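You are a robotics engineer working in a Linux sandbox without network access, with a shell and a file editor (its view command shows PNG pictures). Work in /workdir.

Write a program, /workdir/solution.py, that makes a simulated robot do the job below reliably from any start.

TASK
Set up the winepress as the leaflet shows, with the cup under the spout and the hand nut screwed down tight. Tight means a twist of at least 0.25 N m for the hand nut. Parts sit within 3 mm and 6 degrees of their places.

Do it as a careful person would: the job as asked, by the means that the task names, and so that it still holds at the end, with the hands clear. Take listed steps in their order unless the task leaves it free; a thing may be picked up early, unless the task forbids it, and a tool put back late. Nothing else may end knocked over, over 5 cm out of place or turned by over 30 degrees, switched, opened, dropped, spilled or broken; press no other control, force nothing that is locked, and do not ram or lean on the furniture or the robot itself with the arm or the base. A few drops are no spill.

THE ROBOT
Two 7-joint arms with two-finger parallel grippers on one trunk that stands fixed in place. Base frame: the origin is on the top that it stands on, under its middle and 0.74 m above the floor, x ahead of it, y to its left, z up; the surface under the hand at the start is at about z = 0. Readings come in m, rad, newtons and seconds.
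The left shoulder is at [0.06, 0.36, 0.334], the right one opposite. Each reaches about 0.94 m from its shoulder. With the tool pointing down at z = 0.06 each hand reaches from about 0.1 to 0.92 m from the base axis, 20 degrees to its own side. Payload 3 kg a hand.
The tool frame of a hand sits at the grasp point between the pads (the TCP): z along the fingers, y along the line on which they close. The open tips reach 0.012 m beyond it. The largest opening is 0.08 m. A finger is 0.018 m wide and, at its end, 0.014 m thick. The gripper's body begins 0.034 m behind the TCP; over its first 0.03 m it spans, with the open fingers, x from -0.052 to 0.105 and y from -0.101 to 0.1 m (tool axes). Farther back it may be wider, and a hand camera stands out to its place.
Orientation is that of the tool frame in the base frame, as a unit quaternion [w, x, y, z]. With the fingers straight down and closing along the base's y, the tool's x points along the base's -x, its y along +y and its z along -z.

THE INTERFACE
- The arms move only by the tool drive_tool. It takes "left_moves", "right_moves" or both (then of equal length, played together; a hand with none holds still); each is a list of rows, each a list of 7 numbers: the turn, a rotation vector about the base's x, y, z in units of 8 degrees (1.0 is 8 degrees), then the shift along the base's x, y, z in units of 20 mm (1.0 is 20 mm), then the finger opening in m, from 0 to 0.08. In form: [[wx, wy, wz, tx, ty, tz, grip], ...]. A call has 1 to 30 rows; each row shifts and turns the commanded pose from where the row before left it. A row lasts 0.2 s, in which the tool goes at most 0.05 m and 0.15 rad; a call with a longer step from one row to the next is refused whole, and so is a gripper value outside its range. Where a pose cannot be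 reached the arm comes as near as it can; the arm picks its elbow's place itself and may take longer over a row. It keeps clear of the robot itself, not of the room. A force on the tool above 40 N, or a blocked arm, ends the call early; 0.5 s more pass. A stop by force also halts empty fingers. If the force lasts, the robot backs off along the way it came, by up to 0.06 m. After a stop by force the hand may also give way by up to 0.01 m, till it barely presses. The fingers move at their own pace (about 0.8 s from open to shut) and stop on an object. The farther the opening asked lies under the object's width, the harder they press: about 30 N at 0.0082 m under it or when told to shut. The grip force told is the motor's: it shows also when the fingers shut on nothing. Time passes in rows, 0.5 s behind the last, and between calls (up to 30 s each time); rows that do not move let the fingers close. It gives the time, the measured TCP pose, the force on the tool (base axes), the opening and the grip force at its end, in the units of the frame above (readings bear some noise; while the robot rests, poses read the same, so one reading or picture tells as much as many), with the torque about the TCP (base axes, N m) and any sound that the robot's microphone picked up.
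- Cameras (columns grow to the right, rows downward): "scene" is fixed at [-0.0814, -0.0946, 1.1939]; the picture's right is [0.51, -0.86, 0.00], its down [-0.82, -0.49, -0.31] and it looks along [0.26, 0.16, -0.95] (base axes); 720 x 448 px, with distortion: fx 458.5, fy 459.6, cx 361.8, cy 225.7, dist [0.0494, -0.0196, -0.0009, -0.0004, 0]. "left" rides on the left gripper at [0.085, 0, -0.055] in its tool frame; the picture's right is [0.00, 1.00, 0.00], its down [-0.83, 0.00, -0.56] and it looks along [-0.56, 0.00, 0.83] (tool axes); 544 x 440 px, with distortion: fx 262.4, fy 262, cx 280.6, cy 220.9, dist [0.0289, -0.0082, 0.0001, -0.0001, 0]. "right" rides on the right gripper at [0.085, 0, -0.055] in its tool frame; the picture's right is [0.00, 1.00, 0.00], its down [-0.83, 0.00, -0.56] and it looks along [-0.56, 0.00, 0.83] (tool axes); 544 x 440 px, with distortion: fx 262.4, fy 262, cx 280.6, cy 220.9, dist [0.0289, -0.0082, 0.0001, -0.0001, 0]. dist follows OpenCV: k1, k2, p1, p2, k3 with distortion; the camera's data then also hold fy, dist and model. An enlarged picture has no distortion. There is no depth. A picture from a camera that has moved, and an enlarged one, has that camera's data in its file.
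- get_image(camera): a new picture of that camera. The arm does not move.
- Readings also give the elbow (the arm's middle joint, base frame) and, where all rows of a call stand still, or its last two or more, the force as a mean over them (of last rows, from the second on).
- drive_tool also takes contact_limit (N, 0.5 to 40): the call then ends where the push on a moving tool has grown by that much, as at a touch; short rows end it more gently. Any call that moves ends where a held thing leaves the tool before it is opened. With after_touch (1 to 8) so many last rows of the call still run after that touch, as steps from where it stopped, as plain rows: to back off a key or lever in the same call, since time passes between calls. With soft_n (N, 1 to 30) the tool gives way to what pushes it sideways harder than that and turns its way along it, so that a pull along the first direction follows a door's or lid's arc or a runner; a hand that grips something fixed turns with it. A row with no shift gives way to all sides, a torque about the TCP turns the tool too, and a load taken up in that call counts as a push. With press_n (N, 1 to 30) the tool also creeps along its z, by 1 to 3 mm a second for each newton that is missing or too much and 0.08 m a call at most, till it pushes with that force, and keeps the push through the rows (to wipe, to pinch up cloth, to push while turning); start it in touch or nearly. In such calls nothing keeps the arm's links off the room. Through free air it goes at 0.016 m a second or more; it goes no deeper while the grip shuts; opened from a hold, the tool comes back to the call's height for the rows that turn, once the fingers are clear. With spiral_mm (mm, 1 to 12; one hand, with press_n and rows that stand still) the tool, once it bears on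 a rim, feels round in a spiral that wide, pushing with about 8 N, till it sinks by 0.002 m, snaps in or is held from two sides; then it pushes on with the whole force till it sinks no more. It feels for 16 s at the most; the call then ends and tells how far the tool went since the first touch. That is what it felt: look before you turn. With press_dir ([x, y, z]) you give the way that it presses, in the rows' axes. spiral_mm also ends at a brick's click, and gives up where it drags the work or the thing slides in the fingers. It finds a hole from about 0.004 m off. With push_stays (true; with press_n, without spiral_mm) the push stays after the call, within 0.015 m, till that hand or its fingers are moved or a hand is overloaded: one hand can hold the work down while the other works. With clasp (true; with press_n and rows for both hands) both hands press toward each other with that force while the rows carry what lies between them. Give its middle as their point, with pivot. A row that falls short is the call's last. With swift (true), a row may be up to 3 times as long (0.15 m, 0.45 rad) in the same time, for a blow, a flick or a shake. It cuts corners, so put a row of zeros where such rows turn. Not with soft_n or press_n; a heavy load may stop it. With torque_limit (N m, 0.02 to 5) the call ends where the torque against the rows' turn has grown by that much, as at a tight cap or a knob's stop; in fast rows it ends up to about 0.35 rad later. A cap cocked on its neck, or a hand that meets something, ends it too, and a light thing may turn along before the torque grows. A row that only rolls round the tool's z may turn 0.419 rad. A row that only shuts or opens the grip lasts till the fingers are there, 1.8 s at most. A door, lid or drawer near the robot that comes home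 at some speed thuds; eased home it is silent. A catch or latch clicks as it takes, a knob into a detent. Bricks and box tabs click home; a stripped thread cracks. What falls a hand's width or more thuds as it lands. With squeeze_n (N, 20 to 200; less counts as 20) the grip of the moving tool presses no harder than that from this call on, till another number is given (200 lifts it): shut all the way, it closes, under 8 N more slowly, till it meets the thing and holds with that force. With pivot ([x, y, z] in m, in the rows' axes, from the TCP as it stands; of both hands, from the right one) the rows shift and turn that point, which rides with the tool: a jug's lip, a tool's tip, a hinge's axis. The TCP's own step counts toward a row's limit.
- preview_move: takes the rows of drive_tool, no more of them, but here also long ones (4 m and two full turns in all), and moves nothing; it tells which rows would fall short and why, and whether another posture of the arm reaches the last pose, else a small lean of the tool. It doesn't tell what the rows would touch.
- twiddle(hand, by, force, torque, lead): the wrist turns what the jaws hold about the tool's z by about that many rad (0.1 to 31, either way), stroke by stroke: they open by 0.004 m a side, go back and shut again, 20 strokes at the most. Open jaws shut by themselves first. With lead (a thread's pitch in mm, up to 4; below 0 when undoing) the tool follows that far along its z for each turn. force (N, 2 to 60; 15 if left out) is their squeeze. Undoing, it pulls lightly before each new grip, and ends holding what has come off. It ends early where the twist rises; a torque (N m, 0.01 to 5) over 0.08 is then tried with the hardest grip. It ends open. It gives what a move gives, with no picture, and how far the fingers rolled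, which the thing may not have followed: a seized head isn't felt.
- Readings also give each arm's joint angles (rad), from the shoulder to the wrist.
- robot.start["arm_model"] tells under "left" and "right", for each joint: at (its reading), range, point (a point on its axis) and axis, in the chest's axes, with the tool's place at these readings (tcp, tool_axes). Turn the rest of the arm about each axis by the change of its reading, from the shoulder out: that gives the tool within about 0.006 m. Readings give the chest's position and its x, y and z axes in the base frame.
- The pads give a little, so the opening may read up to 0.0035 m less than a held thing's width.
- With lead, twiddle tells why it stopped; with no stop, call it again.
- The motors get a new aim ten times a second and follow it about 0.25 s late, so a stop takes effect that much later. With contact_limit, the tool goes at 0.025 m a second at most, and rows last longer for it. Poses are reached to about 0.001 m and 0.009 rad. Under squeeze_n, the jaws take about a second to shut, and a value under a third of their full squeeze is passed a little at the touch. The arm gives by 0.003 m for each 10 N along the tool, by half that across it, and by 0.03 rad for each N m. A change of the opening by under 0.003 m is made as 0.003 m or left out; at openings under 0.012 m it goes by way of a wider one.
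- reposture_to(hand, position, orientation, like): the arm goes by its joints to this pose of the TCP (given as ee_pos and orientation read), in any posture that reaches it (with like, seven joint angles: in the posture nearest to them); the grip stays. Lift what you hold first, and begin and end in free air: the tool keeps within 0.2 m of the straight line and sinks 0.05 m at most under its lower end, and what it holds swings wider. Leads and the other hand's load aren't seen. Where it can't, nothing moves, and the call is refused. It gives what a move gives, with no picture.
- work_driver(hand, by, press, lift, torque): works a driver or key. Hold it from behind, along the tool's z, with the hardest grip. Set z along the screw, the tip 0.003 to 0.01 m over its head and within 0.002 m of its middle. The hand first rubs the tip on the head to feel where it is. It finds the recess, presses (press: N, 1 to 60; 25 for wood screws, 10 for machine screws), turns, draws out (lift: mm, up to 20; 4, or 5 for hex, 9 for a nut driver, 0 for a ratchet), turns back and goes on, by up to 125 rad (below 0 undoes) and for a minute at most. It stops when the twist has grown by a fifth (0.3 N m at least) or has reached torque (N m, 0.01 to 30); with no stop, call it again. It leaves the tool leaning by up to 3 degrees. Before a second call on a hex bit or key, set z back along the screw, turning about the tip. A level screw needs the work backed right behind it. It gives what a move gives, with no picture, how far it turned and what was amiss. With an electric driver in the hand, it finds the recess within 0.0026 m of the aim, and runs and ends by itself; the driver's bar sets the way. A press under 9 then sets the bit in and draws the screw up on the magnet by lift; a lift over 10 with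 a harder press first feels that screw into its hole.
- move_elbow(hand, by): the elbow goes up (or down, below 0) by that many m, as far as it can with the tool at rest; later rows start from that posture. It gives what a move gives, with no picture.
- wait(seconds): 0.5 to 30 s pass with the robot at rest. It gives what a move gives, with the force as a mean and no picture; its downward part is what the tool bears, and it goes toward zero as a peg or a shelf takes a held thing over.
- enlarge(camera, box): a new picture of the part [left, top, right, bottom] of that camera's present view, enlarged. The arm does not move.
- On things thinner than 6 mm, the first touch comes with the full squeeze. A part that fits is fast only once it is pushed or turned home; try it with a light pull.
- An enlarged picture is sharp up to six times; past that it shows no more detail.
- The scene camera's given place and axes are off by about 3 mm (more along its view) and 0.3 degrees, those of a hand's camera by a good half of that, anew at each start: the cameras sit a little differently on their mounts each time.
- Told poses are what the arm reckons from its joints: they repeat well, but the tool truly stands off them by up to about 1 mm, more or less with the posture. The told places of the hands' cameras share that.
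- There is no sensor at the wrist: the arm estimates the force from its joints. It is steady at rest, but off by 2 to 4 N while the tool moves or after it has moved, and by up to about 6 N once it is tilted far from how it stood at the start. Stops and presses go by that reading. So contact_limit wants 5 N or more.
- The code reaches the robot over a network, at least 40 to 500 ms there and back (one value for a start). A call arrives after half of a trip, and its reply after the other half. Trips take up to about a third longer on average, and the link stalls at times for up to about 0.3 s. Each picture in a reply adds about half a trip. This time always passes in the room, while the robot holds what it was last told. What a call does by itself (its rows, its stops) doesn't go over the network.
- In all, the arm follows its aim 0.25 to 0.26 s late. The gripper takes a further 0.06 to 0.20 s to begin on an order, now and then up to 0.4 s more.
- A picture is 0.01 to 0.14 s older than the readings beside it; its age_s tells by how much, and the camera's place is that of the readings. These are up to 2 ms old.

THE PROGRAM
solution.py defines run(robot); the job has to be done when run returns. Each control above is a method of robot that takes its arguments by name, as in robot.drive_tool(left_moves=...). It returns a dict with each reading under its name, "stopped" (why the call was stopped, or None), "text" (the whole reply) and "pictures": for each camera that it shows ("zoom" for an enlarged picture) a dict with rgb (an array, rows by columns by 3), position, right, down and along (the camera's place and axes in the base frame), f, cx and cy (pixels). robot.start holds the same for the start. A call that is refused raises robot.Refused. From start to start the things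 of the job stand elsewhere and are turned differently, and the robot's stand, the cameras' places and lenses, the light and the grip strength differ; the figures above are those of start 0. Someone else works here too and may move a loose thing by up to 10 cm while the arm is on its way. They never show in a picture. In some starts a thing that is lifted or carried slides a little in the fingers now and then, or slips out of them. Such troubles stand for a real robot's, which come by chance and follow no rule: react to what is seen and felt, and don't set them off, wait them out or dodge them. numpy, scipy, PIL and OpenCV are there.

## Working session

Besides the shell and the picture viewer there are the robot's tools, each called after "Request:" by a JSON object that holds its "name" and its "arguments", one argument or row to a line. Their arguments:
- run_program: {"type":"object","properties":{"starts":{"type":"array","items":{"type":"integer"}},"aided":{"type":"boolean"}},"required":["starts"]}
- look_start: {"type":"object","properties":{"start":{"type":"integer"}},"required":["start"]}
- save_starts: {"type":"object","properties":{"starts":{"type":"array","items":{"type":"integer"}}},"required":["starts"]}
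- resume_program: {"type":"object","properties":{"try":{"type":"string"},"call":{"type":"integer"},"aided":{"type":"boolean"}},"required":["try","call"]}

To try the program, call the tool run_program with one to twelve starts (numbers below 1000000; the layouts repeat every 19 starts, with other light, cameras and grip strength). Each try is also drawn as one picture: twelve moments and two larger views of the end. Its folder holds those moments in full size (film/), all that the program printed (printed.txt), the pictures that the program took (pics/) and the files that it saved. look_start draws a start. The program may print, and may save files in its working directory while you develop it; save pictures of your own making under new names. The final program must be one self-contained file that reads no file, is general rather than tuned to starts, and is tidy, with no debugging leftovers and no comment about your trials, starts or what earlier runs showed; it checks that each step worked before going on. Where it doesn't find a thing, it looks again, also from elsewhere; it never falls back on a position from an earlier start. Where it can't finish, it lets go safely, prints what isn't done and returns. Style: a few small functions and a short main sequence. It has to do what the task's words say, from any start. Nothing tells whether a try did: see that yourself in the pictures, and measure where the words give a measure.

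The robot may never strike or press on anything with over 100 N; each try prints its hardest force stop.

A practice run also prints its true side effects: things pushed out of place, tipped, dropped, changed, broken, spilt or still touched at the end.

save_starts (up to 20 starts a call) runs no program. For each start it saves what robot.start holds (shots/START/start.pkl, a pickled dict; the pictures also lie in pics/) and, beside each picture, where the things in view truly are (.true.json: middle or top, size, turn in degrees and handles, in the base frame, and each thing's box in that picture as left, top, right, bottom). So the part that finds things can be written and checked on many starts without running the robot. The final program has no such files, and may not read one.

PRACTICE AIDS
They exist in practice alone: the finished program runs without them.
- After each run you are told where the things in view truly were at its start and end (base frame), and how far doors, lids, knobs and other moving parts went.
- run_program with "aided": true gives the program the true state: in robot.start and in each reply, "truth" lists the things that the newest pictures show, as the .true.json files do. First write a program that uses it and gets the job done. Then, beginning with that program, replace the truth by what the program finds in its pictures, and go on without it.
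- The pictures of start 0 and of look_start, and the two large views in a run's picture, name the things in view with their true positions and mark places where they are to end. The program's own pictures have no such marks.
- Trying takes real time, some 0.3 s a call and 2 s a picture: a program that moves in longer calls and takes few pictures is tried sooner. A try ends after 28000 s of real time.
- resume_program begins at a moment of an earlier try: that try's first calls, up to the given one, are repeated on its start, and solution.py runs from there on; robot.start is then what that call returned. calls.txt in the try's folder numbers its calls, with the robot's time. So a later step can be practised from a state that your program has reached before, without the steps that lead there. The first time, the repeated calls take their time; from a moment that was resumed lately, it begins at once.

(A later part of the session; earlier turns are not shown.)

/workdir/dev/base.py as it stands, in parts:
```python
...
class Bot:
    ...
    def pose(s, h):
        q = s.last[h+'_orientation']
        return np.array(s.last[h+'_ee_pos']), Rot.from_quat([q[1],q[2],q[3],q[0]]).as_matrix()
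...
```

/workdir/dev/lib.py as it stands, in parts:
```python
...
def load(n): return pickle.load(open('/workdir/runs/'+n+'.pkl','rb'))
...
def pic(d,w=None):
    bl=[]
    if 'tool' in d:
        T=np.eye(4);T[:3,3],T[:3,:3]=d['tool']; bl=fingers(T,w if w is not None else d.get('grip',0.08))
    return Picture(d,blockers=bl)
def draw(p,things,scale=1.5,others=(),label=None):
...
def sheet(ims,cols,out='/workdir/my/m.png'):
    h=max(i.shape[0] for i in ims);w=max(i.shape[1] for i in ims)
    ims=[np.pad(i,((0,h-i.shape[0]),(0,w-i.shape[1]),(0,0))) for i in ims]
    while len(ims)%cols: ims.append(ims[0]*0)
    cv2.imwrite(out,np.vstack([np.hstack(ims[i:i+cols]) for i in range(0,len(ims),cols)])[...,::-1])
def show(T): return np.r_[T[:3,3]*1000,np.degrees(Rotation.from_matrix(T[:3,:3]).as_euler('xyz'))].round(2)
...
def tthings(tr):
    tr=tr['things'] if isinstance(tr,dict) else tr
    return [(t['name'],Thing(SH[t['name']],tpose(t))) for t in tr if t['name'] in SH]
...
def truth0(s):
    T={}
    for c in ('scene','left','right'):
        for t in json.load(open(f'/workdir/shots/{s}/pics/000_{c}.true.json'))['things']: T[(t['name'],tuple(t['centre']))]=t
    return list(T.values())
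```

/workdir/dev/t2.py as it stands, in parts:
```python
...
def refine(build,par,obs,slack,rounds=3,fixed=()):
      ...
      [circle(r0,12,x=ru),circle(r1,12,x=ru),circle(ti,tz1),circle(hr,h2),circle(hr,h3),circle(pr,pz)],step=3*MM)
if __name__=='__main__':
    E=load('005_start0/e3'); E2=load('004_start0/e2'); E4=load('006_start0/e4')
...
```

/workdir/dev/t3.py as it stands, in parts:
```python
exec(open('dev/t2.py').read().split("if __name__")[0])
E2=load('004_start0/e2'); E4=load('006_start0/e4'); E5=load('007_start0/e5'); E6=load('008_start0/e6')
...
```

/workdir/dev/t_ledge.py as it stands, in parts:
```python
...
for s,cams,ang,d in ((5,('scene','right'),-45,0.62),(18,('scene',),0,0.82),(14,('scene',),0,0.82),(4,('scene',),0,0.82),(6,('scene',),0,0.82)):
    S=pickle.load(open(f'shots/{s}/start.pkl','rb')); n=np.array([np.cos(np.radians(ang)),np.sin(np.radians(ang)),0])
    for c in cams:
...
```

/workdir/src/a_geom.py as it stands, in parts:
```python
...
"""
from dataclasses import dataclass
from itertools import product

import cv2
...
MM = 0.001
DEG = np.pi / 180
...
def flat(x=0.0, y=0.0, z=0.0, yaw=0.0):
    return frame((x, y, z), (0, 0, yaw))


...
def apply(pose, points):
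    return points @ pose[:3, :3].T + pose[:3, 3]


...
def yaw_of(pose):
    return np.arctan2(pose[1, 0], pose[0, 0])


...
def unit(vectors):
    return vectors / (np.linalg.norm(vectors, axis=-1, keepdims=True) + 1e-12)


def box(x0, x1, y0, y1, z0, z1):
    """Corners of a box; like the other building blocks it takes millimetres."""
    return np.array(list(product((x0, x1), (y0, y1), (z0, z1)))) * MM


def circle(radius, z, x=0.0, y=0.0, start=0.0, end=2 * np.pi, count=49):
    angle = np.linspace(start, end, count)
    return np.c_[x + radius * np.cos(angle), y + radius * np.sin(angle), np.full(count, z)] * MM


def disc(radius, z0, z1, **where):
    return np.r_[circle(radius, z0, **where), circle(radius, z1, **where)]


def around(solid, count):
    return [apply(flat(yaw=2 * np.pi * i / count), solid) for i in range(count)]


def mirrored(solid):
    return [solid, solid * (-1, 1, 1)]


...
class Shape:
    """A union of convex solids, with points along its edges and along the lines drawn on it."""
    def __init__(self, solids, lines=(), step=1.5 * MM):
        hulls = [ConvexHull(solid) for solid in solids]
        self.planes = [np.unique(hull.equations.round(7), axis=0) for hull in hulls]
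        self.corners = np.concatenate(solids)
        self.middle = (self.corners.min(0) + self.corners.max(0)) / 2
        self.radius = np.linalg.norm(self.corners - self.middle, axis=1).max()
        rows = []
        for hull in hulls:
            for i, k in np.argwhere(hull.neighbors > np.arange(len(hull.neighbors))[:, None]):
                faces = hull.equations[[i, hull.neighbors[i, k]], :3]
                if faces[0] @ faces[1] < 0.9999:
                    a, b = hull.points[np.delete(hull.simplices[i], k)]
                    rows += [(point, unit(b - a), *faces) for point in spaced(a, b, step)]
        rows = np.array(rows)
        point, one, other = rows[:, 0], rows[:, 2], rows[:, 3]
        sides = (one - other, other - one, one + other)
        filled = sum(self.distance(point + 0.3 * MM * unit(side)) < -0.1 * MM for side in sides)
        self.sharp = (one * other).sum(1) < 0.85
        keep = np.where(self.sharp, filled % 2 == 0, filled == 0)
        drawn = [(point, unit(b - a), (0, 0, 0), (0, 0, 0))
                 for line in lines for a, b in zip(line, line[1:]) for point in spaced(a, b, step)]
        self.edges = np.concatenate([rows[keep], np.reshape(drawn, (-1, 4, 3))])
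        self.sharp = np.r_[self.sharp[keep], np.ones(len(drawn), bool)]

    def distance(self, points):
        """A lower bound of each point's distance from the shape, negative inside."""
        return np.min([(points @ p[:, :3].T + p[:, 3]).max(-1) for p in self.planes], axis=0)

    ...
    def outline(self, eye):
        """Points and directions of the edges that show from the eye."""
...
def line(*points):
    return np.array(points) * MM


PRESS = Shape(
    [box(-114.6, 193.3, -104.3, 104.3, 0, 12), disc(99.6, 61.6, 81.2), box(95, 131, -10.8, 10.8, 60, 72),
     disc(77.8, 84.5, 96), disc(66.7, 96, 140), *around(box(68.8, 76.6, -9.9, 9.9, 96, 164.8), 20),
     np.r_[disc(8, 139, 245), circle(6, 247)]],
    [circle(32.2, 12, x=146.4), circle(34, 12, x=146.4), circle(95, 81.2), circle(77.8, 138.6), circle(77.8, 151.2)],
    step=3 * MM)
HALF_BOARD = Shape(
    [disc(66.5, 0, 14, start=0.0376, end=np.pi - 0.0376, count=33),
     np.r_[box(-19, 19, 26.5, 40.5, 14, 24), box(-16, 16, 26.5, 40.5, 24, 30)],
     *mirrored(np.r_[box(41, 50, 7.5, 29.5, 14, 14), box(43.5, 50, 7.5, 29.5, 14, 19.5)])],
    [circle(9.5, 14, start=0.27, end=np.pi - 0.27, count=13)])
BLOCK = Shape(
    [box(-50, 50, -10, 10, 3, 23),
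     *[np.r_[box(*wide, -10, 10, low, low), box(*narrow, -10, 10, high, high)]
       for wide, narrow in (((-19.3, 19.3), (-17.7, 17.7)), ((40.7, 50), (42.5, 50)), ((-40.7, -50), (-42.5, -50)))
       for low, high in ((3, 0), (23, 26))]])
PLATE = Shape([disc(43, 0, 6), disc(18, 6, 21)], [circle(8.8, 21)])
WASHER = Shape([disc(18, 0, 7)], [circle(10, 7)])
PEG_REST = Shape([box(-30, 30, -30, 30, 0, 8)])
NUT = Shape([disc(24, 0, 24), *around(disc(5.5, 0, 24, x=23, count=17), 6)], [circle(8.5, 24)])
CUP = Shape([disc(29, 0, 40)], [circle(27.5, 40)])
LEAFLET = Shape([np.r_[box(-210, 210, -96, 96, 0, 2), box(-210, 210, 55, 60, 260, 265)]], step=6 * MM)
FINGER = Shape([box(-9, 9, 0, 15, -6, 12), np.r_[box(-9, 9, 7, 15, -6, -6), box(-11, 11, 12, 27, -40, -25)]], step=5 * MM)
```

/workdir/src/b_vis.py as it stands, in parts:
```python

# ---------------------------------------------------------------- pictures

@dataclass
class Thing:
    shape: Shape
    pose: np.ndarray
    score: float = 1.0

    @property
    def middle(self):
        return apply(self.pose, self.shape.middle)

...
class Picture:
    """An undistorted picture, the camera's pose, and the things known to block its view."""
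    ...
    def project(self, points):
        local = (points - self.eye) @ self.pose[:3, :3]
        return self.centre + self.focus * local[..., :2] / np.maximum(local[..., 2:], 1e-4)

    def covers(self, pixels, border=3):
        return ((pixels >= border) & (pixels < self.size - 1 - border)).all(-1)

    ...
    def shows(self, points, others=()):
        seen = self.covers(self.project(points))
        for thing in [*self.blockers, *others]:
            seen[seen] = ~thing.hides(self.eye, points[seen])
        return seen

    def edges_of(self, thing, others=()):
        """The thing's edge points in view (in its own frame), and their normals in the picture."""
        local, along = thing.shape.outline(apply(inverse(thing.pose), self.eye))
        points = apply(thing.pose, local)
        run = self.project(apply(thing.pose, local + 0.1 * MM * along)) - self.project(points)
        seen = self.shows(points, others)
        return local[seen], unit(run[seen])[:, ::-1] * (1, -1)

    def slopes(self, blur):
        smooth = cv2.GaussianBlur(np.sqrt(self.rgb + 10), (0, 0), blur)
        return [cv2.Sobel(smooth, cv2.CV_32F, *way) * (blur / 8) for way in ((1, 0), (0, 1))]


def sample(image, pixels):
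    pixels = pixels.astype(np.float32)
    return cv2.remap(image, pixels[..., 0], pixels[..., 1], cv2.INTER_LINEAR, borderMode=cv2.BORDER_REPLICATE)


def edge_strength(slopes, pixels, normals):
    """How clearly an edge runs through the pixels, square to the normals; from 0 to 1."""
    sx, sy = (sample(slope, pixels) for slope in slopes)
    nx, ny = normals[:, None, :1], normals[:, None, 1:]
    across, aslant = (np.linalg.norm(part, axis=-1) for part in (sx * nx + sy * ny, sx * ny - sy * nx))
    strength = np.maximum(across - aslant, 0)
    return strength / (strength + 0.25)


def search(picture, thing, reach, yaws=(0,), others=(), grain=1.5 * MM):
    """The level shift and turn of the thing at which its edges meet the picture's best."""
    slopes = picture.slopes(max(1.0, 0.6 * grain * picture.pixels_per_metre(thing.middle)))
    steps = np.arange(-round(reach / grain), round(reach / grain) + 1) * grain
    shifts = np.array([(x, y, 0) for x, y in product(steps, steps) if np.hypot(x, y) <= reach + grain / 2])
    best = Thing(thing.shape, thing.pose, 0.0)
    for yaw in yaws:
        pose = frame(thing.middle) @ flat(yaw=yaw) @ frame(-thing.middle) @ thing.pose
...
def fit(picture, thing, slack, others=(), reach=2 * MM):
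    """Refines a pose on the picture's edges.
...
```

View /workdir/my/m.png

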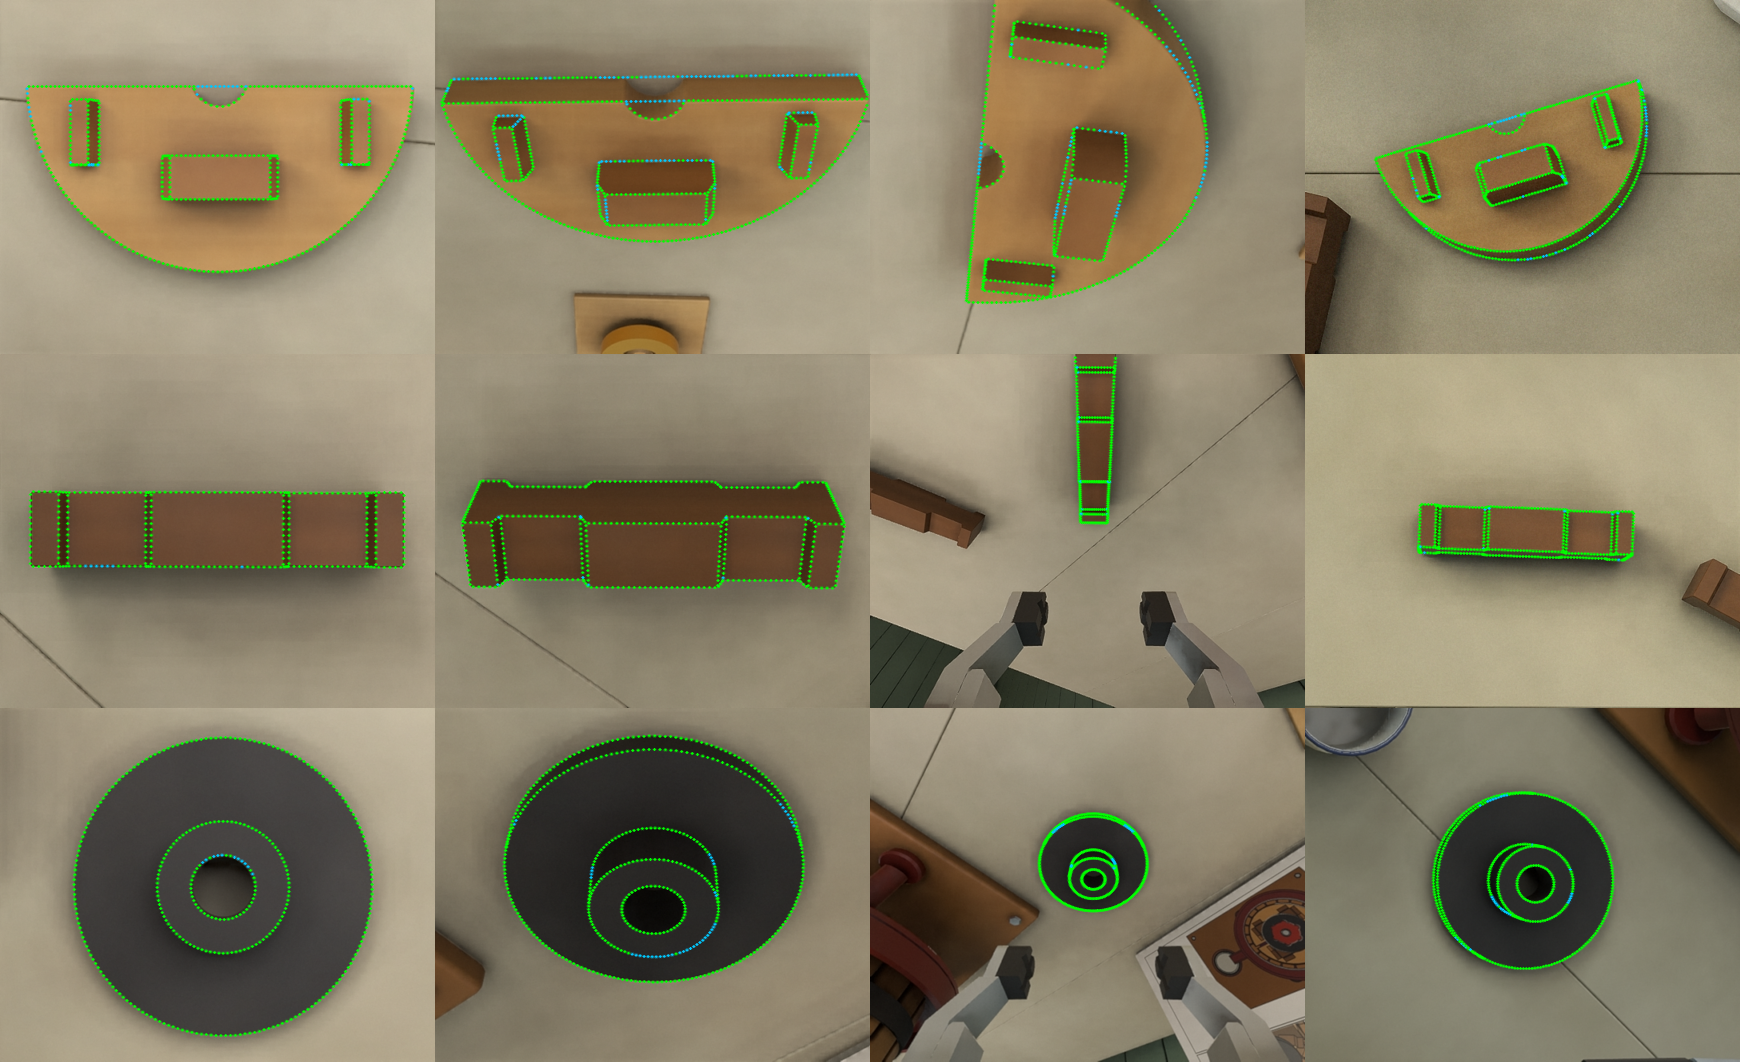

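```bash
cd /workdir; cat > dev/t4.py <<'E'
exec(open('dev/lib.py').read())
E2=load('004_start0/e2'); E4=load('006_start0/e4'); E5=load('007_start0/e5'); E6=load('008_start0/e6')
ims=[cv2.resize(d['rgb'],None,fx=.8,fy=.8,interpolation=cv2.INTER_AREA) for d in (E4['cup_in'],E4['cup_pre'],E4['hb0_in'],E4['hb1_pre'],E5['bl1_in'],E5['bl1_pre'],E5['bl2_pre'],E5['plate_in'],E5['plate_pre'],E5['washer_pre'],E6['nut_pre'],E6['nut_down'])]
sheet(ims,4)
E
python3 dev/t4.py
```

```text
(no output)
```

View /workdir/my/m.png

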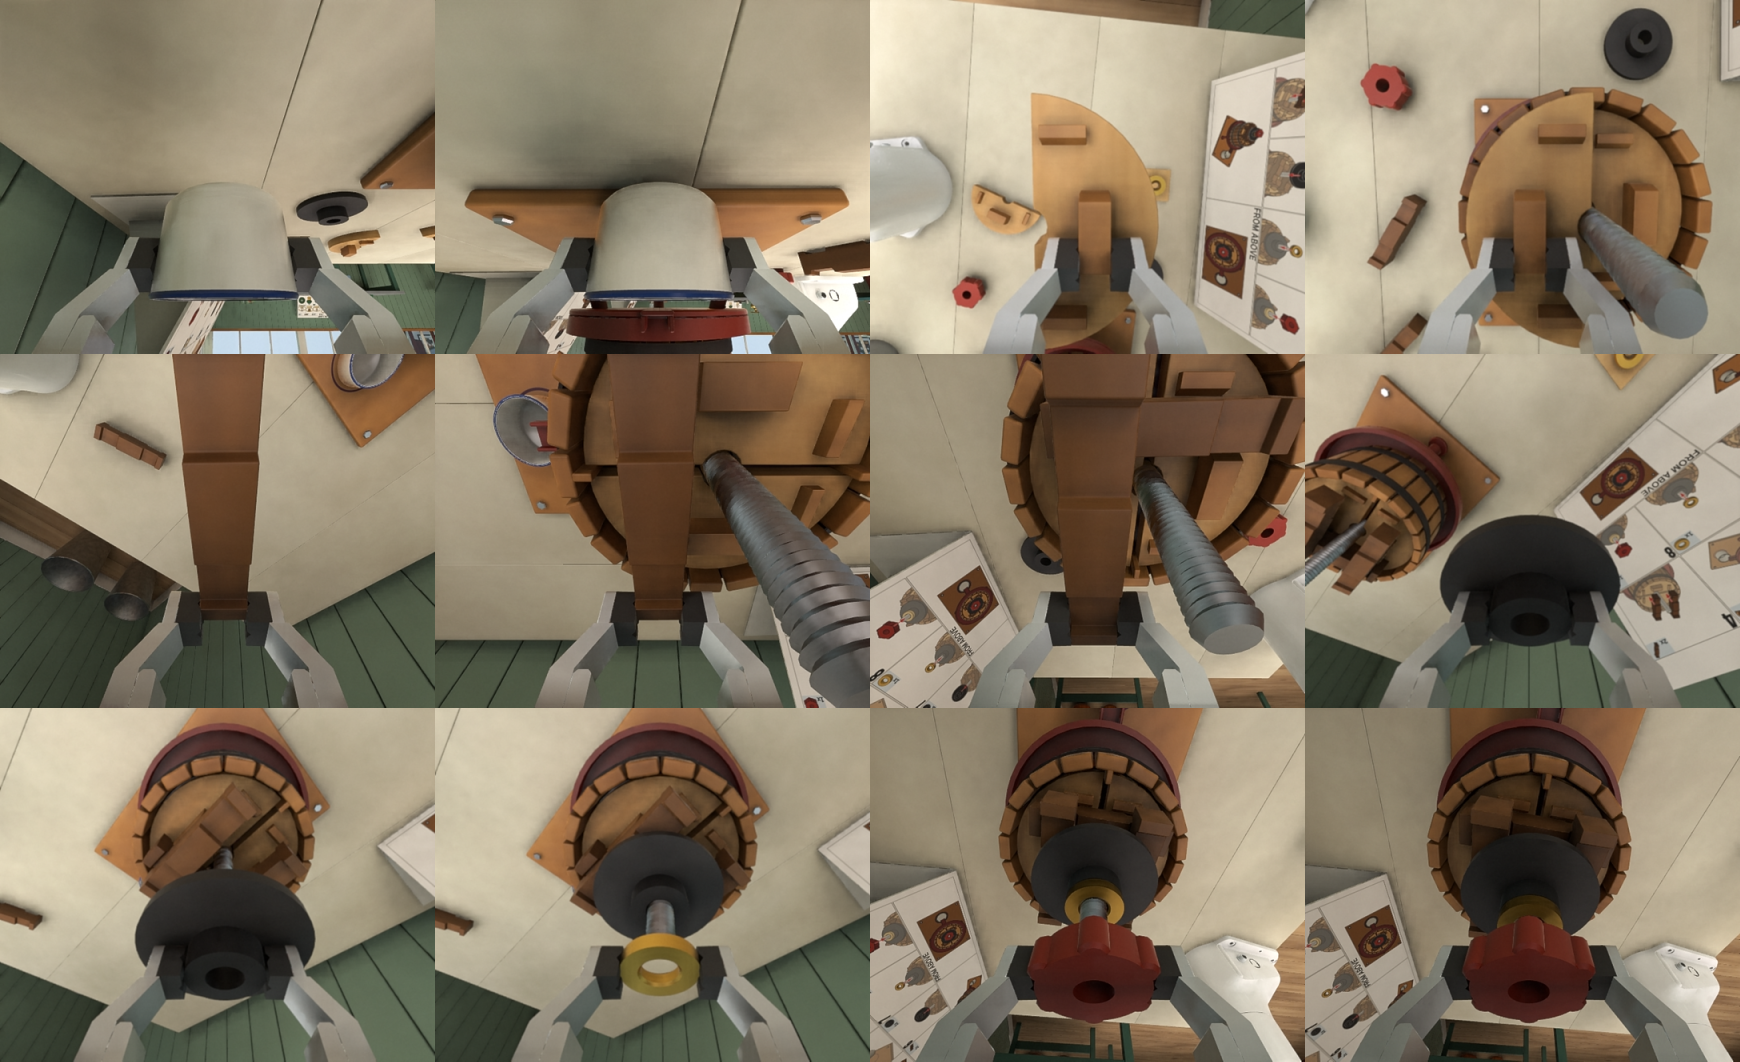

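```bash
cd /workdir; python3 - <<'E'
s=open('src/a_geom.py').read()
a=s.index('HALF_BOARD = Shape('); b=s.index('BLOCK = Shape(')
s=s[:a]+'''HALF_BOARD = Shape(
    [disc(66.3, 0, 14, start=0.0377, end=np.pi - 0.0377, count=33),
     np.r_[box(-19, 19, 26.5, 40.5, 14, 25), box(-16, 16, 26.5, 40.5, 25, 30)],
     *mirrored(np.r_[box(41.4, 50, 7.5, 29.5, 14, 14), box(44, 50, 7.5, 29.5, 14, 20)])],
    [circle(9.5, 14, start=0.27, end=np.pi - 0.27, count=13)])
'''+s[b:]
s=s.replace("PLATE = Shape([disc(43, 0, 6), disc(18, 6, 21)]","PLATE = Shape([disc(43, 0, 6.5), disc(18, 6.5, 21)]")
s=s.replace("NUT = Shape([disc(24, 0, 24), *around(disc(5.5, 0, 24, x=23, count=17), 6)], [circle(8.5, 24)])",
"NUT = Shape([disc(24, 0, 24), *around(np.r_[disc(5.8, 2, 22, x=22.6, count=17), disc(4.2, 0, 24, x=22.6, count=17)], 6)],\n            [circle(8.5, 24)])")
s=s.replace("CUP = Shape([disc(29, 0, 40)], [circle(27.5, 40)])","CUP = Shape([np.r_[circle(28, 0), disc(29, 2, 40)]], [circle(29, 38.2)])")
open('src/a_geom.py','w').write(s)
E
cat > dev/t5.py <<'E'
exec(open('dev/lib.py').read())
spots={'half board':[(30,35,14),(-30,35,14),(0,52,14),(0,18,14)],'notched block':[(0,0,26),(30,0,23),(-30,0,23)],'pressure plate':[(32,0,6),(-32,0,6),(0,32,6),(0,-32,6)],
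'thick washer':[(14,0,7),(-14,0,7),(0,14,7),(0,-14,7)],'peg rest':[(24,24,3),(-24,24,3),(24,-24,3),(-24,-24,3)],'hand nut':[(16,0,24),(-16,0,24),(0,16,24)],'enamel cup':[(0,0,20),(15,0,30),(-15,0,30),(0,15,30),(0,-15,30)]}
acc={k:[] for k in spots}; acc['table']=[]; acc['pomace']=[]; acc['board']=[]
def logc(rgb):
    l=np.log(rgb+3); return np.stack([l[...,1],l[...,0]-l[...,1],l[...,1]-l[...,2]],-1)
tabs=[]
for s in range(10):
    E=load(f'010_start{s}/e8')
    for k in ('wide1_left','wide1_right','wide2_left','wide2_right'):
        if k not in E: continue
        p=pic(E[k]); L=logc(cv2.GaussianBlur(p.rgb,(0,0),0.7))
        g=np.array([(x,y,0) for x in np.arange(0.15,0.55,0.01) for y in np.arange(-0.4,0.4,0.01)]); g=g[p.shows(g)]
        c=sample(L,p.project(g)[None])[0]; tab=np.median(c,0); tabs.append(tab); 
        m=np.abs(c-tab)[:,1:].max(1)<0.15; acc['table']+=list((c-tab)[m][::20])
        for n,t in tthings(E[k]['truth']):
            if n in spots:
                P=apply(t.pose,np.array(spots[n])*MM); 
                if p.shows(P).all(): acc[n].append(np.median(sample(L,p.project(P)[None])[0],0)-tab)
print(np.array(tabs).round(2).T)
for k,v in acc.items():
    if v: print(k,len(v)); print(np.percentile(v,[3,15,50,85,97],axis=0).T.round(2))
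E
python3 dev/t5.py
```

```text
[[5.08 5.03 4.98 4.97 5.04 5.09 5.17 4.99 4.96 5.04 4.89 5.09 4.9  4.87 4.95 4.91 4.89 5.08 4.87 5.   4.93 4.79 4.88 4.78 4.83 4.84 4.88 4.79 5.   5.1  5.04 4.96 4.95 5.06 5.06 5.08 5.03 5.1  4.96
  5.09]
 [0.06 0.08 0.06 0.08 0.04 0.08 0.03 0.08 0.08 0.05 0.08 0.04 0.08 0.09 0.08 0.09 0.06 0.06 0.06 0.07 0.05 0.02 0.05 0.02 0.08 0.1  0.08 0.1  0.12 0.08 0.12 0.09 0.01 0.02 0.01 0.02 0.07 0.03 0.07
  0.03]
 [0.14 0.15 0.14 0.16 0.14 0.19 0.14 0.2  0.16 0.16 0.16 0.16 0.16 0.2  0.16 0.21 0.21 0.22 0.22 0.22 0.14 0.16 0.15 0.16 0.19 0.19 0.19 0.2  0.22 0.21 0.22 0.2  0.1  0.1  0.1  0.1  0.19 0.18 0.19
  0.18]]
half board 47
[[-0.28 -0.25 -0.17 -0.09 -0.07]
 [ 0.18  0.2   0.21  0.22  0.23]
 [ 0.24  0.25  0.27  0.29  0.32]]
notched block 122
[[-0.93 -0.8  -0.6  -0.46 -0.39]
 [ 0.23  0.24  0.28  0.32  0.33]
 [ 0.1   0.12  0.19  0.26  0.32]]
pressure plate 28
[[-1.53 -1.42 -1.2  -0.93 -0.87]
 [-0.03 -0.03 -0.02 -0.01 -0.  ]
 [-0.14 -0.12 -0.11 -0.09 -0.09]]
thick washer 28
[[-0.38 -0.33 -0.23 -0.09  0.01]
 [ 0.1   0.14  0.17  0.19  0.2 ]
 [ 0.37  0.5   0.54  0.58  0.6 ]]
hand nut 26
[[-0.91 -0.86 -0.71 -0.58 -0.49]
 [ 0.53  0.57  0.67  0.76  0.85]
 [-0.06 -0.05 -0.02  0.01  0.03]]
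enamel cup 29
[[-0.74 -0.66 -0.52 -0.29  0.  ]
 [-0.03 -0.03 -0.02 -0.02 -0.01]
 [-0.1  -0.09 -0.07 -0.06 -0.04]]
table 3781
[[-0.45 -0.09  0.08  0.18  0.26]
 [-0.02 -0.02 -0.01  0.01  0.06]
 [-0.04 -0.02 -0.    0.02  0.04]]
```

```bash
cd /workdir; cat > dev/t6.py <<'E'
exec(open('dev/t2.py').read().split("if __name__")[0])
def lf(w,y0,z0,y1,z1,t): return Shape([np.r_[box(-w,w,y0,y0+t,z0,z0),box(-w,w,y1,y1+t,z1,z1-1)]],step=6*MM)
obs=[]
for s in (0,1,2,3,5,7,8,9,10,14,15,17):
    S=pickle.load(open(f'shots/{s}/start.pkl','rb')); L=[t for n,t in tthings(truth0(s)) if n=='leaflet'][0]
    for c in ('left','scene'):
        if c=='scene' and s not in (5,14,15,17): continue
        obs.append([Picture(S['pictures'][c]),L.pose])
par=dict(w=210,y0=-96,z0=2,y1=40,z1=265,t=2)
best=[]
for y1 in range(20,70,3):
  for z1 in (260,263,266):
    sh=lf(**{**par,'y1':y1,'z1':z1}); tot=0
    for p,T in obs[:8]:
        l,n=p.edges_of(Thing(sh,T)); tot+=edge_strength(p.slopes(1.5),p.project(apply(T,l))[:,None],n).sum()
    best.append((tot,y1,z1))
print(sorted(best)[-4:]); par['y1'],par['z1']=max(best)[1:]
sh=refine(lf,par,obs,[2*MM,2*MM,1*MM,.2*DEG,.2*DEG,.5*DEG],rounds=2,fixed=('t',))
ims=[draw(o[0],[Thing(sh,o[1])],0.8) for o in obs[:3]+obs[-3:]]
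for p,T in (obs[0],obs[-1]):
    a,b=np.meshgrid(np.arange(-220,220),np.arange(310,-10,-1)); d=unit(np.array([0,par['y1']-par['y0'],par['z1']-par['z0']],float))
    P=(a[...,None]*np.array([1,0,0])+b[...,None]*d+np.array([0,par['y0'],par['z0']]))*MM
    im=sample(p.rgb,p.project(apply(T,P))).astype(np.uint8)
    for k in range(0,320,50): cv2.line(im,(0,310-k),(12,310-k),(255,0,0),1)
    ims.append(im)
sheet(ims,3)
E
python3 dev/t6.py
```

```text
[(np.float64(1498.2733432394318), 53, 263), (np.float64(1538.0882404301701), 50, 266), (np.float64(1547.0519781036485), 56, 263), (np.float64(1556.2607165069815), 53, 266)]
{'w': 210.0, 'y0': -96.0, 'z0': 3.8, 'y1': 52.4, 'z1': 266.0, 't': 2.0} 2088
{'w': 210.0, 'y0': -95.8, 'z0': 3.8, 'y1': 52.4, 'z1': 265.8, 't': 2.0} 2192
```

View /workdir/my/m.png

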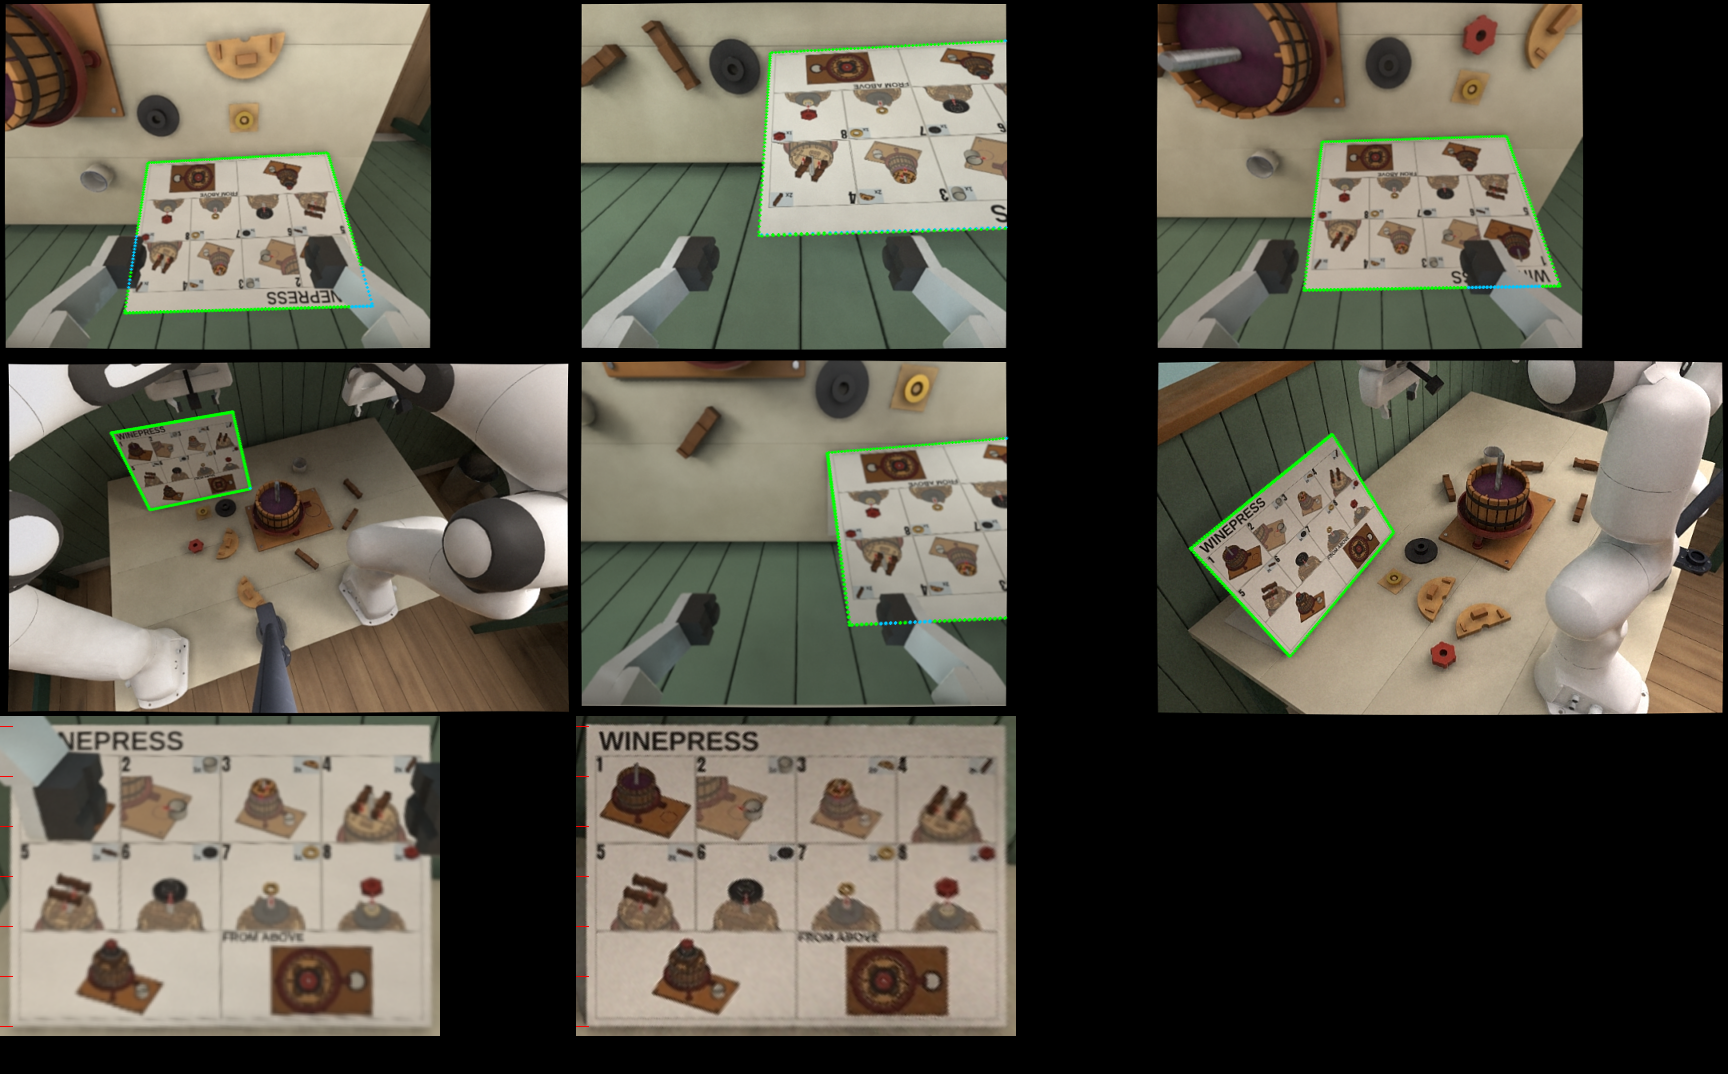

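```bash
cd /workdir; python3 - <<'E'
s=open('src/a_geom.py').read()
a=s.index('LEAFLET = Shape('); b=s.index('FINGER = Shape(')
s=s[:a]+'''LEAFLET = Shape(
    [np.r_[box(-210, 210, -96, -94, 3, 3), box(-210, 210, 52.4, 54.4, 265, 266)]],
    [line((50, -90.6, 14), (152, -90.6, 14), (152, -57.6, 72.5), (50, -57.6, 72.5), (50, -90.6, 14))], step=6 * MM)
'''+s[b:]
s=s.replace("PEG_REST = Shape([box(-30, 30, -30, 30, 0, 8)])","PEG_REST = Shape([box(-30, 30, -30, 30, 0, 2), disc(7, 2, 13)])")
open('src/a_geom.py','w').write(s)
s=open('src/b_vis.py').read()
s=s.replace('''    def slopes(self, blur):
        smooth = cv2.GaussianBlur(np.sqrt(self.rgb + 10), (0, 0), blur)
        return [cv2.Sobel(smooth, cv2.CV_32F, *way) * (blur / 8) for way in ((1, 0), (0, 1))]
''','''    def slopes(self, blur):
        smooth = cv2.GaussianBlur(np.sqrt(self.rgb + 10), (0, 0), blur)
        return [cv2.Sobel(smooth, cv2.CV_32F, *way) * (blur / 8) for way in ((1, 0), (0, 1))]

    def mask(self, things):
        mask = np.zeros(self.rgb.shape[:2], np.uint8)
        for thing in things:
            for solid in thing.shape.solids:
                points = apply(thing.pose, solid)
                points = points[(points - self.eye) @ self.pose[:3, 2] > 0.01]
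                if len(points) > 2:
                    cv2.fillConvexPoly(mask, cv2.convexHull(self.project(points).round().astype(np.int32)), 1)
        return mask

    @cached_property
    def tints(self):
        """Brightness, red over green and green over blue, each against the table's own."""
        red, green, blue = np.log(cv2.GaussianBlur(self.rgb, (0, 0), 0.7) + 3).transpose(2, 0, 1)
        tints = np.dstack([green, red - green, green - blue])
        beige = (np.abs(tints - TABLE_TINT) < (0.7, 0.09, 0.1)).all(-1)
        return tints - (np.median(tints[beige], axis=0) if beige.mean() > 0.03 else TABLE_TINT)

    def likeness(self, colour):
        usual, spread = colour
        return np.exp(-0.5 * (np.square((self.tints - usual) / spread).sum(-1) / 2) ** 2).astype(np.float32)
''')
s=s.replace('''# ---------------------------------------------------------------- pictures

''','''# ---------------------------------------------------------------- pictures

TABLE_TINT = np.array([5.0, 0.06, 0.17])
TABLE_COLOUR = (0, 0, 0), (0.4, 0.03, 0.035)
WALL_COLOUR = (-0.5, -0.33, 0.1), (0.8, 0.1, 0.15)
POMACE_COLOUR = (-1.2, 0.5, -0.6), (0.6, 0.3, 0.25)


''')
s=s.replace("@dataclass\nclass Thing","@dataclass(eq=False)\nclass Thing")
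open('src/b_vis.py','w').write(s)
s=open('src/a_geom.py').read()
s=s.replace("from dataclasses import dataclass\n","from dataclasses import dataclass\nfrom functools import cached_property\n")
s=s.replace("        self.corners = np.concatenate(solids)\n","        self.solids, self.corners = solids, np.concatenate(solids)\n")
open('src/a_geom.py','w').write(s)
E
cat > src/c_find.py <<'E'


# ---------------------------------------------------------------- finding things

STANDING = [30 * MM, 30 * MM, 0.3 * MM, 0.1 * DEG, 0.1 * DEG, 20 * DEG]
GRID = np.stack(np.meshgrid(np.arange(-0.2, 1.1, 0.004), np.arange(-0.9, 0.9, 0.004), indexing="ij"), -1)


@dataclass(eq=False)
class Kind:
    name: str
    shape: Shape
    count: int
    colour: tuple
    turns: int


KINDS = [
    Kind("plate", PLATE, 1, ((-1.2, -0.02, -0.11), (0.3, 0.05, 0.06)), 0),
    Kind("nut", NUT, 1, ((-0.75, 0.68, -0.02), (0.5, 0.2, 0.1)), 6),
    Kind("half board", HALF_BOARD, 2, ((-0.2, 0.22, 0.28), (0.2, 0.05, 0.08)), 1),
    Kind("block", BLOCK, 4, ((-0.7, 0.3, 0.21), (0.3, 0.07, 0.12)), 2),
    Kind("washer", WASHER, 1, ((-0.2, 0.17, 0.56), (0.4, 0.08, 0.13)), 0),
    Kind("cup", CUP, 1, ((-0.4, -0.025, -0.09), (0.35, 0.03, 0.04)), 0),
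    Kind("peg rest", PEG_REST, 1, ((-0.1, 0.15, 0.25), (0.25, 0.05, 0.08)), 4),
]


def from_above(picture, image, z):
    """The image's values on GRID at that height; zero where the picture does not reach."""
    pixels = picture.project(np.dstack([GRID, np.full(GRID.shape[:2], z)]))
    return sample(image, pixels) * picture.covers(pixels)


def peaks(values, width, least):
    """The places on GRID where the smoothed values peak, the highest first."""
    smooth = cv2.GaussianBlur(values.astype(np.float32), (0, 0), width / 0.004)
    found = (smooth > least) & (smooth == ndimage.maximum_filter(smooth, 11))
    return GRID[found][np.argsort(-smooth[found])]


def find_wall(pictures):
    """A frame on the table's far edge, with x into the wall; None where no such edge shows."""
    border = []
    for picture in pictures:
        table, wall = (ndimage.binary_opening(picture.likeness(colour) > 0.4, iterations=2)
                       for colour in (TABLE_COLOUR, WALL_COLOUR))
        meet = ndimage.binary_dilation(table, iterations=4) & ndimage.binary_dilation(wall, iterations=4)
        border.append(from_above(picture, meet.astype(np.float32), 0) > 0.5)
    points, best = np.concatenate([GRID[seen] for seen in border]), (200, None)
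    for yaw in np.arange(-80, 80, 0.5) * DEG:
        counts, bounds = np.histogram(points @ (np.cos(yaw), np.sin(yaw)), np.arange(0.4, 1.2, 0.004))
        counts = np.convolve(counts, np.ones(3), "same")
        if counts.max() > best[0]:
            best = counts.max(), flat(yaw=yaw) @ flat(x=bounds[counts.argmax()] + 0.002)
    return best[1]


def find_press(picture):
    for spot in peaks(from_above(picture, picture.likeness(POMACE_COLOUR), 0.14), 0.04, 0.25)[:1]:
        press = search(picture, Thing(PRESS, flat(*spot)), 0.03, np.arange(0, 360, 4) * DEG, grain=4 * MM)
        return fit(picture, press, STANDING, reach=4 * MM)
    return Thing(PRESS, flat(), 0.0)


def find_leaflet(picture, wall, others):
    """It stands along the wall. The score counts edges out of view as missing."""
    best = Thing(LEAFLET, flat(), 0.0)
    for along in np.arange(-1.1, 1.1, 0.08):
        guess = Thing(LEAFLET, wall @ flat(-0.14, along, 0, -90 * DEG))
        if len(picture.edges_of(guess, others)[0]) > 60:
            found = fit(picture, search(picture, guess, 0.06, np.arange(-9, 10, 3) * DEG, others, 6 * MM),
                        STANDING, others, 6 * MM)
            found.score *= len(picture.edges_of(found, others)[0]) / len(LEAFLET.outline(np.array([0, -1, 1]))[0])
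            best = max(best, found, key=lambda thing: thing.score)
    return best


def colour_share(picture, thing, colour, others=()):
    inside = picture.mask([thing]) > picture.mask([*picture.blockers, *others])
    return picture.likeness(colour)[inside].mean() if inside.any() else 0.0


def find_kind(picture, kind, known, z=0.0):
    """The things of that kind that stand on the table and are not among the known ones."""
    table = cv2.erode((picture.likeness(TABLE_COLOUR) > 0.5).astype(np.uint8), np.ones((7, 7)))
    if not table.any():
        return []
    cv2.fillConvexPoly(table, cv2.convexHull(cv2.findNonZero(table)), 1)
    free = table > cv2.dilate(picture.mask([*picture.blockers, *known]), np.ones((5, 5)))
    shape, found = kind.shape, []
    yaws = np.arange(0, 360 / kind.turns, 8) * DEG if kind.turns else [0]
    tinted = from_above(picture, picture.likeness(kind.colour) * free, z + shape.middle[2])
    for spot in peaks(tinted, 0.3 * shape.radius, 0.2)[:6]:
        if any(thing.distance(np.r_[spot, thing.middle[2]]) < 0 for thing in found):
            continue
        guess = Thing(shape, flat(*(spot - shape.middle[:2]), z))
        thing = search(picture, guess, 0.008 + 0.3 * shape.radius, yaws, known + found, 2.5 * MM)
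        thing = fit(picture, thing, STANDING, known + found, 3 * MM)
        thing.colour = colour_share(picture, thing, kind.colour, known + found)
        thing.seen = picture.shows(apply(thing.pose, shape.corners), known + found).mean()
        found.append(thing)
    return found
E
cat > dev/t7.py <<'E'
exec(open('dev/lib.py').read())
for s in range(19):
    S=pickle.load(open(f'shots/{s}/start.pkl','rb'))
    ps=[Picture(S['pictures'][c]) for c in('left','right')]
    t0=time.time(); w=find_wall(ps)
    print(s,None if w is None else (round(np.linalg.norm(w[:3,3]),3),round(yaw_of(w)/DEG,1)),[None if x is None else (round(np.linalg.norm(x[:3,3]),3).item(),round(yaw_of(x)/DEG,1).item()) for x in [find_wall([p]) for p in ps+[Picture(S['pictures']['scene'])]]],end=' ')
    L=[t for n,t in tthings(truth0(s)) if n=='leaflet']
    for p in ps:
        f=find_leaflet(p,w,[]); print('| %.2f'%f.score,(show(f.pose)-show(L[0].pose))[[0,1,5]].round() if L else show(f.pose)[[0,1,5]].round(),end=' ')
    print(round(time.time()-t0,1))
E
python3 dev/t7.py
```

```text
0 (np.float64(0.83), np.float64(0.0)) [None, (0.826, 0.5), None] | 0.90 [ 2.  1. -0.] | 0.59 [-1.  1. -1.] 2.1
1 (np.float64(0.83), np.float64(0.0)) [(0.826, -0.5), (0.83, 0.0), (0.83, 0.0)] | 0.52 [-3. -3.  1.] | 0.25 [  38. -425.   12.] 1.9
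2 (np.float64(0.83), np.float64(0.0)) [(0.834, 0.0), (0.826, 0.0), (0.834, 0.0)] | 0.70 [ 4. -1. -0.] | 0.14 [  72. -893.   -2.] 2.1
3 (np.float64(0.822), np.float64(0.5)) [(1.058, 4.5), (0.822, 0.5), None] | 0.77 [ 2. -1.  0.] | 0.41 [-1. -6. -0.] 2.0
4 (np.float64(0.83), np.float64(0.0)) [None, (0.83, 0.0), (0.898, -4.5)] | 0.88 [687. 470. -94.] | 0.23 [ 696. -480. -100.] 2.1
5 (np.float64(0.626), np.float64(-45.0)) [None, None, None] | 1.08 [-2. -1. -0.] | 0.59 [-31. -13.  -2.] 2.3
6 (np.float64(0.826), np.float64(0.0)) [(0.83, 0.0), (0.822, 0.5), None] | 0.92 [2. 1. 0.] | 0.36 [-2. -1. -0.] 2.1
7 (np.float64(0.822), np.float64(0.5)) [None, (0.822, 0.5), (1.094, 5.0)] | 0.63 [-3. -2.  0.] | 0.29 [  21. -711.   -4.] 1.6
8 (np.float64(0.826), np.float64(0.5)) [(0.826, 0.0), (0.83, 0.5), (0.83, -1.0)] | 0.57 [ 0. -1. -0.] | 0.25 [   78. -1020.   -21.] 1.8
9 (np.float64(0.83), np.float64(-0.5)) [(0.834, 0.0), (0.83, 0.0), None] | 0.76 [ 4.  2. -0.] | 0.24 [ -23. -463.   -8.] 1.7
10 None [None, None, None] Traceback (most recent call last):
  File "/workdir/dev/t7.py", line 9, in <module>
    f=find_leaflet(p,w,[]); print('| %.2f'%f.score,(show(f.pose)-show(L[0].pose))[[0,1,5]].round() if L else show(f.pose)[[0,1,5]].round(),end=' ')
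  File "/workdir/src/c_find.py", line 70, in find_leaflet
    guess = Thing(LEAFLET, wall @ flat(-0.14, along, 0, -90 * DEG))
                           ~~~~~^~~~~~~~~~~~~~~~~~~~~~~~~~~~~~~~~~
ValueError: matmul: Input operand 0 does not have enough dimensions (has 0, gufunc core with signature (n?,k),(k,m?)->(n?,m?) requires 1)
```

```bash
cd /workdir; cat > dev/t8.py <<'E'
exec(open('dev/lib.py').read())
ims=[]
for s in (10,5,4,15):
    S=pickle.load(open(f'shots/{s}/start.pkl','rb'))
    for c in('left','right'):
        p=Picture(S['pictures'][c]); 
        ims+=[cv2.resize(x,None,fx=.7,fy=.7) for x in (p.rgb.astype(np.uint8),(np.dstack([p.likeness(TABLE_COLOUR),p.likeness(WALL_COLOUR),p.likeness(WALL_COLOUR)*0])*255).astype(np.uint8))]
        g=p.tints[p.tints[...,1]<-0.13]; print(s,c,np.percentile(g,[5,50,95],axis=0).T.round(2).tolist())
sheet(ims,4)
E
python3 dev/t8.py
```

```text
10 left [[-1.27, -0.73, -0.16], [-0.22, -0.17, -0.14], [-0.11, 0.11, 0.16]]
10 right [[-1.15, -0.6, -0.42], [-0.21, -0.18, -0.14], [-0.08, 0.09, 0.15]]
5 left [[-1.08, -0.45, -0.32], [-0.24, -0.2, -0.15], [-0.14, 0.04, 0.07]]
5 right [[-0.96, -0.26, -0.14], [-0.22, -0.2, -0.18], [-0.01, 0.04, 0.06]]
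4 left [[-1.03, -0.51, -0.38], [-0.23, -0.2, -0.16], [-0.16, 0.07, 0.11]]
4 right [[-1.12, -0.48, -0.35], [-0.23, -0.2, -0.16], [0.02, 0.06, 0.11]]
15 left [[-1.22, -0.59, -0.43], [-0.2, -0.18, -0.15], [0.0, 0.08, 0.13]]
15 right [[-1.22, -0.77, -0.58], [-0.19, -0.16, -0.14], [0.06, 0.1, 0.14]]
```

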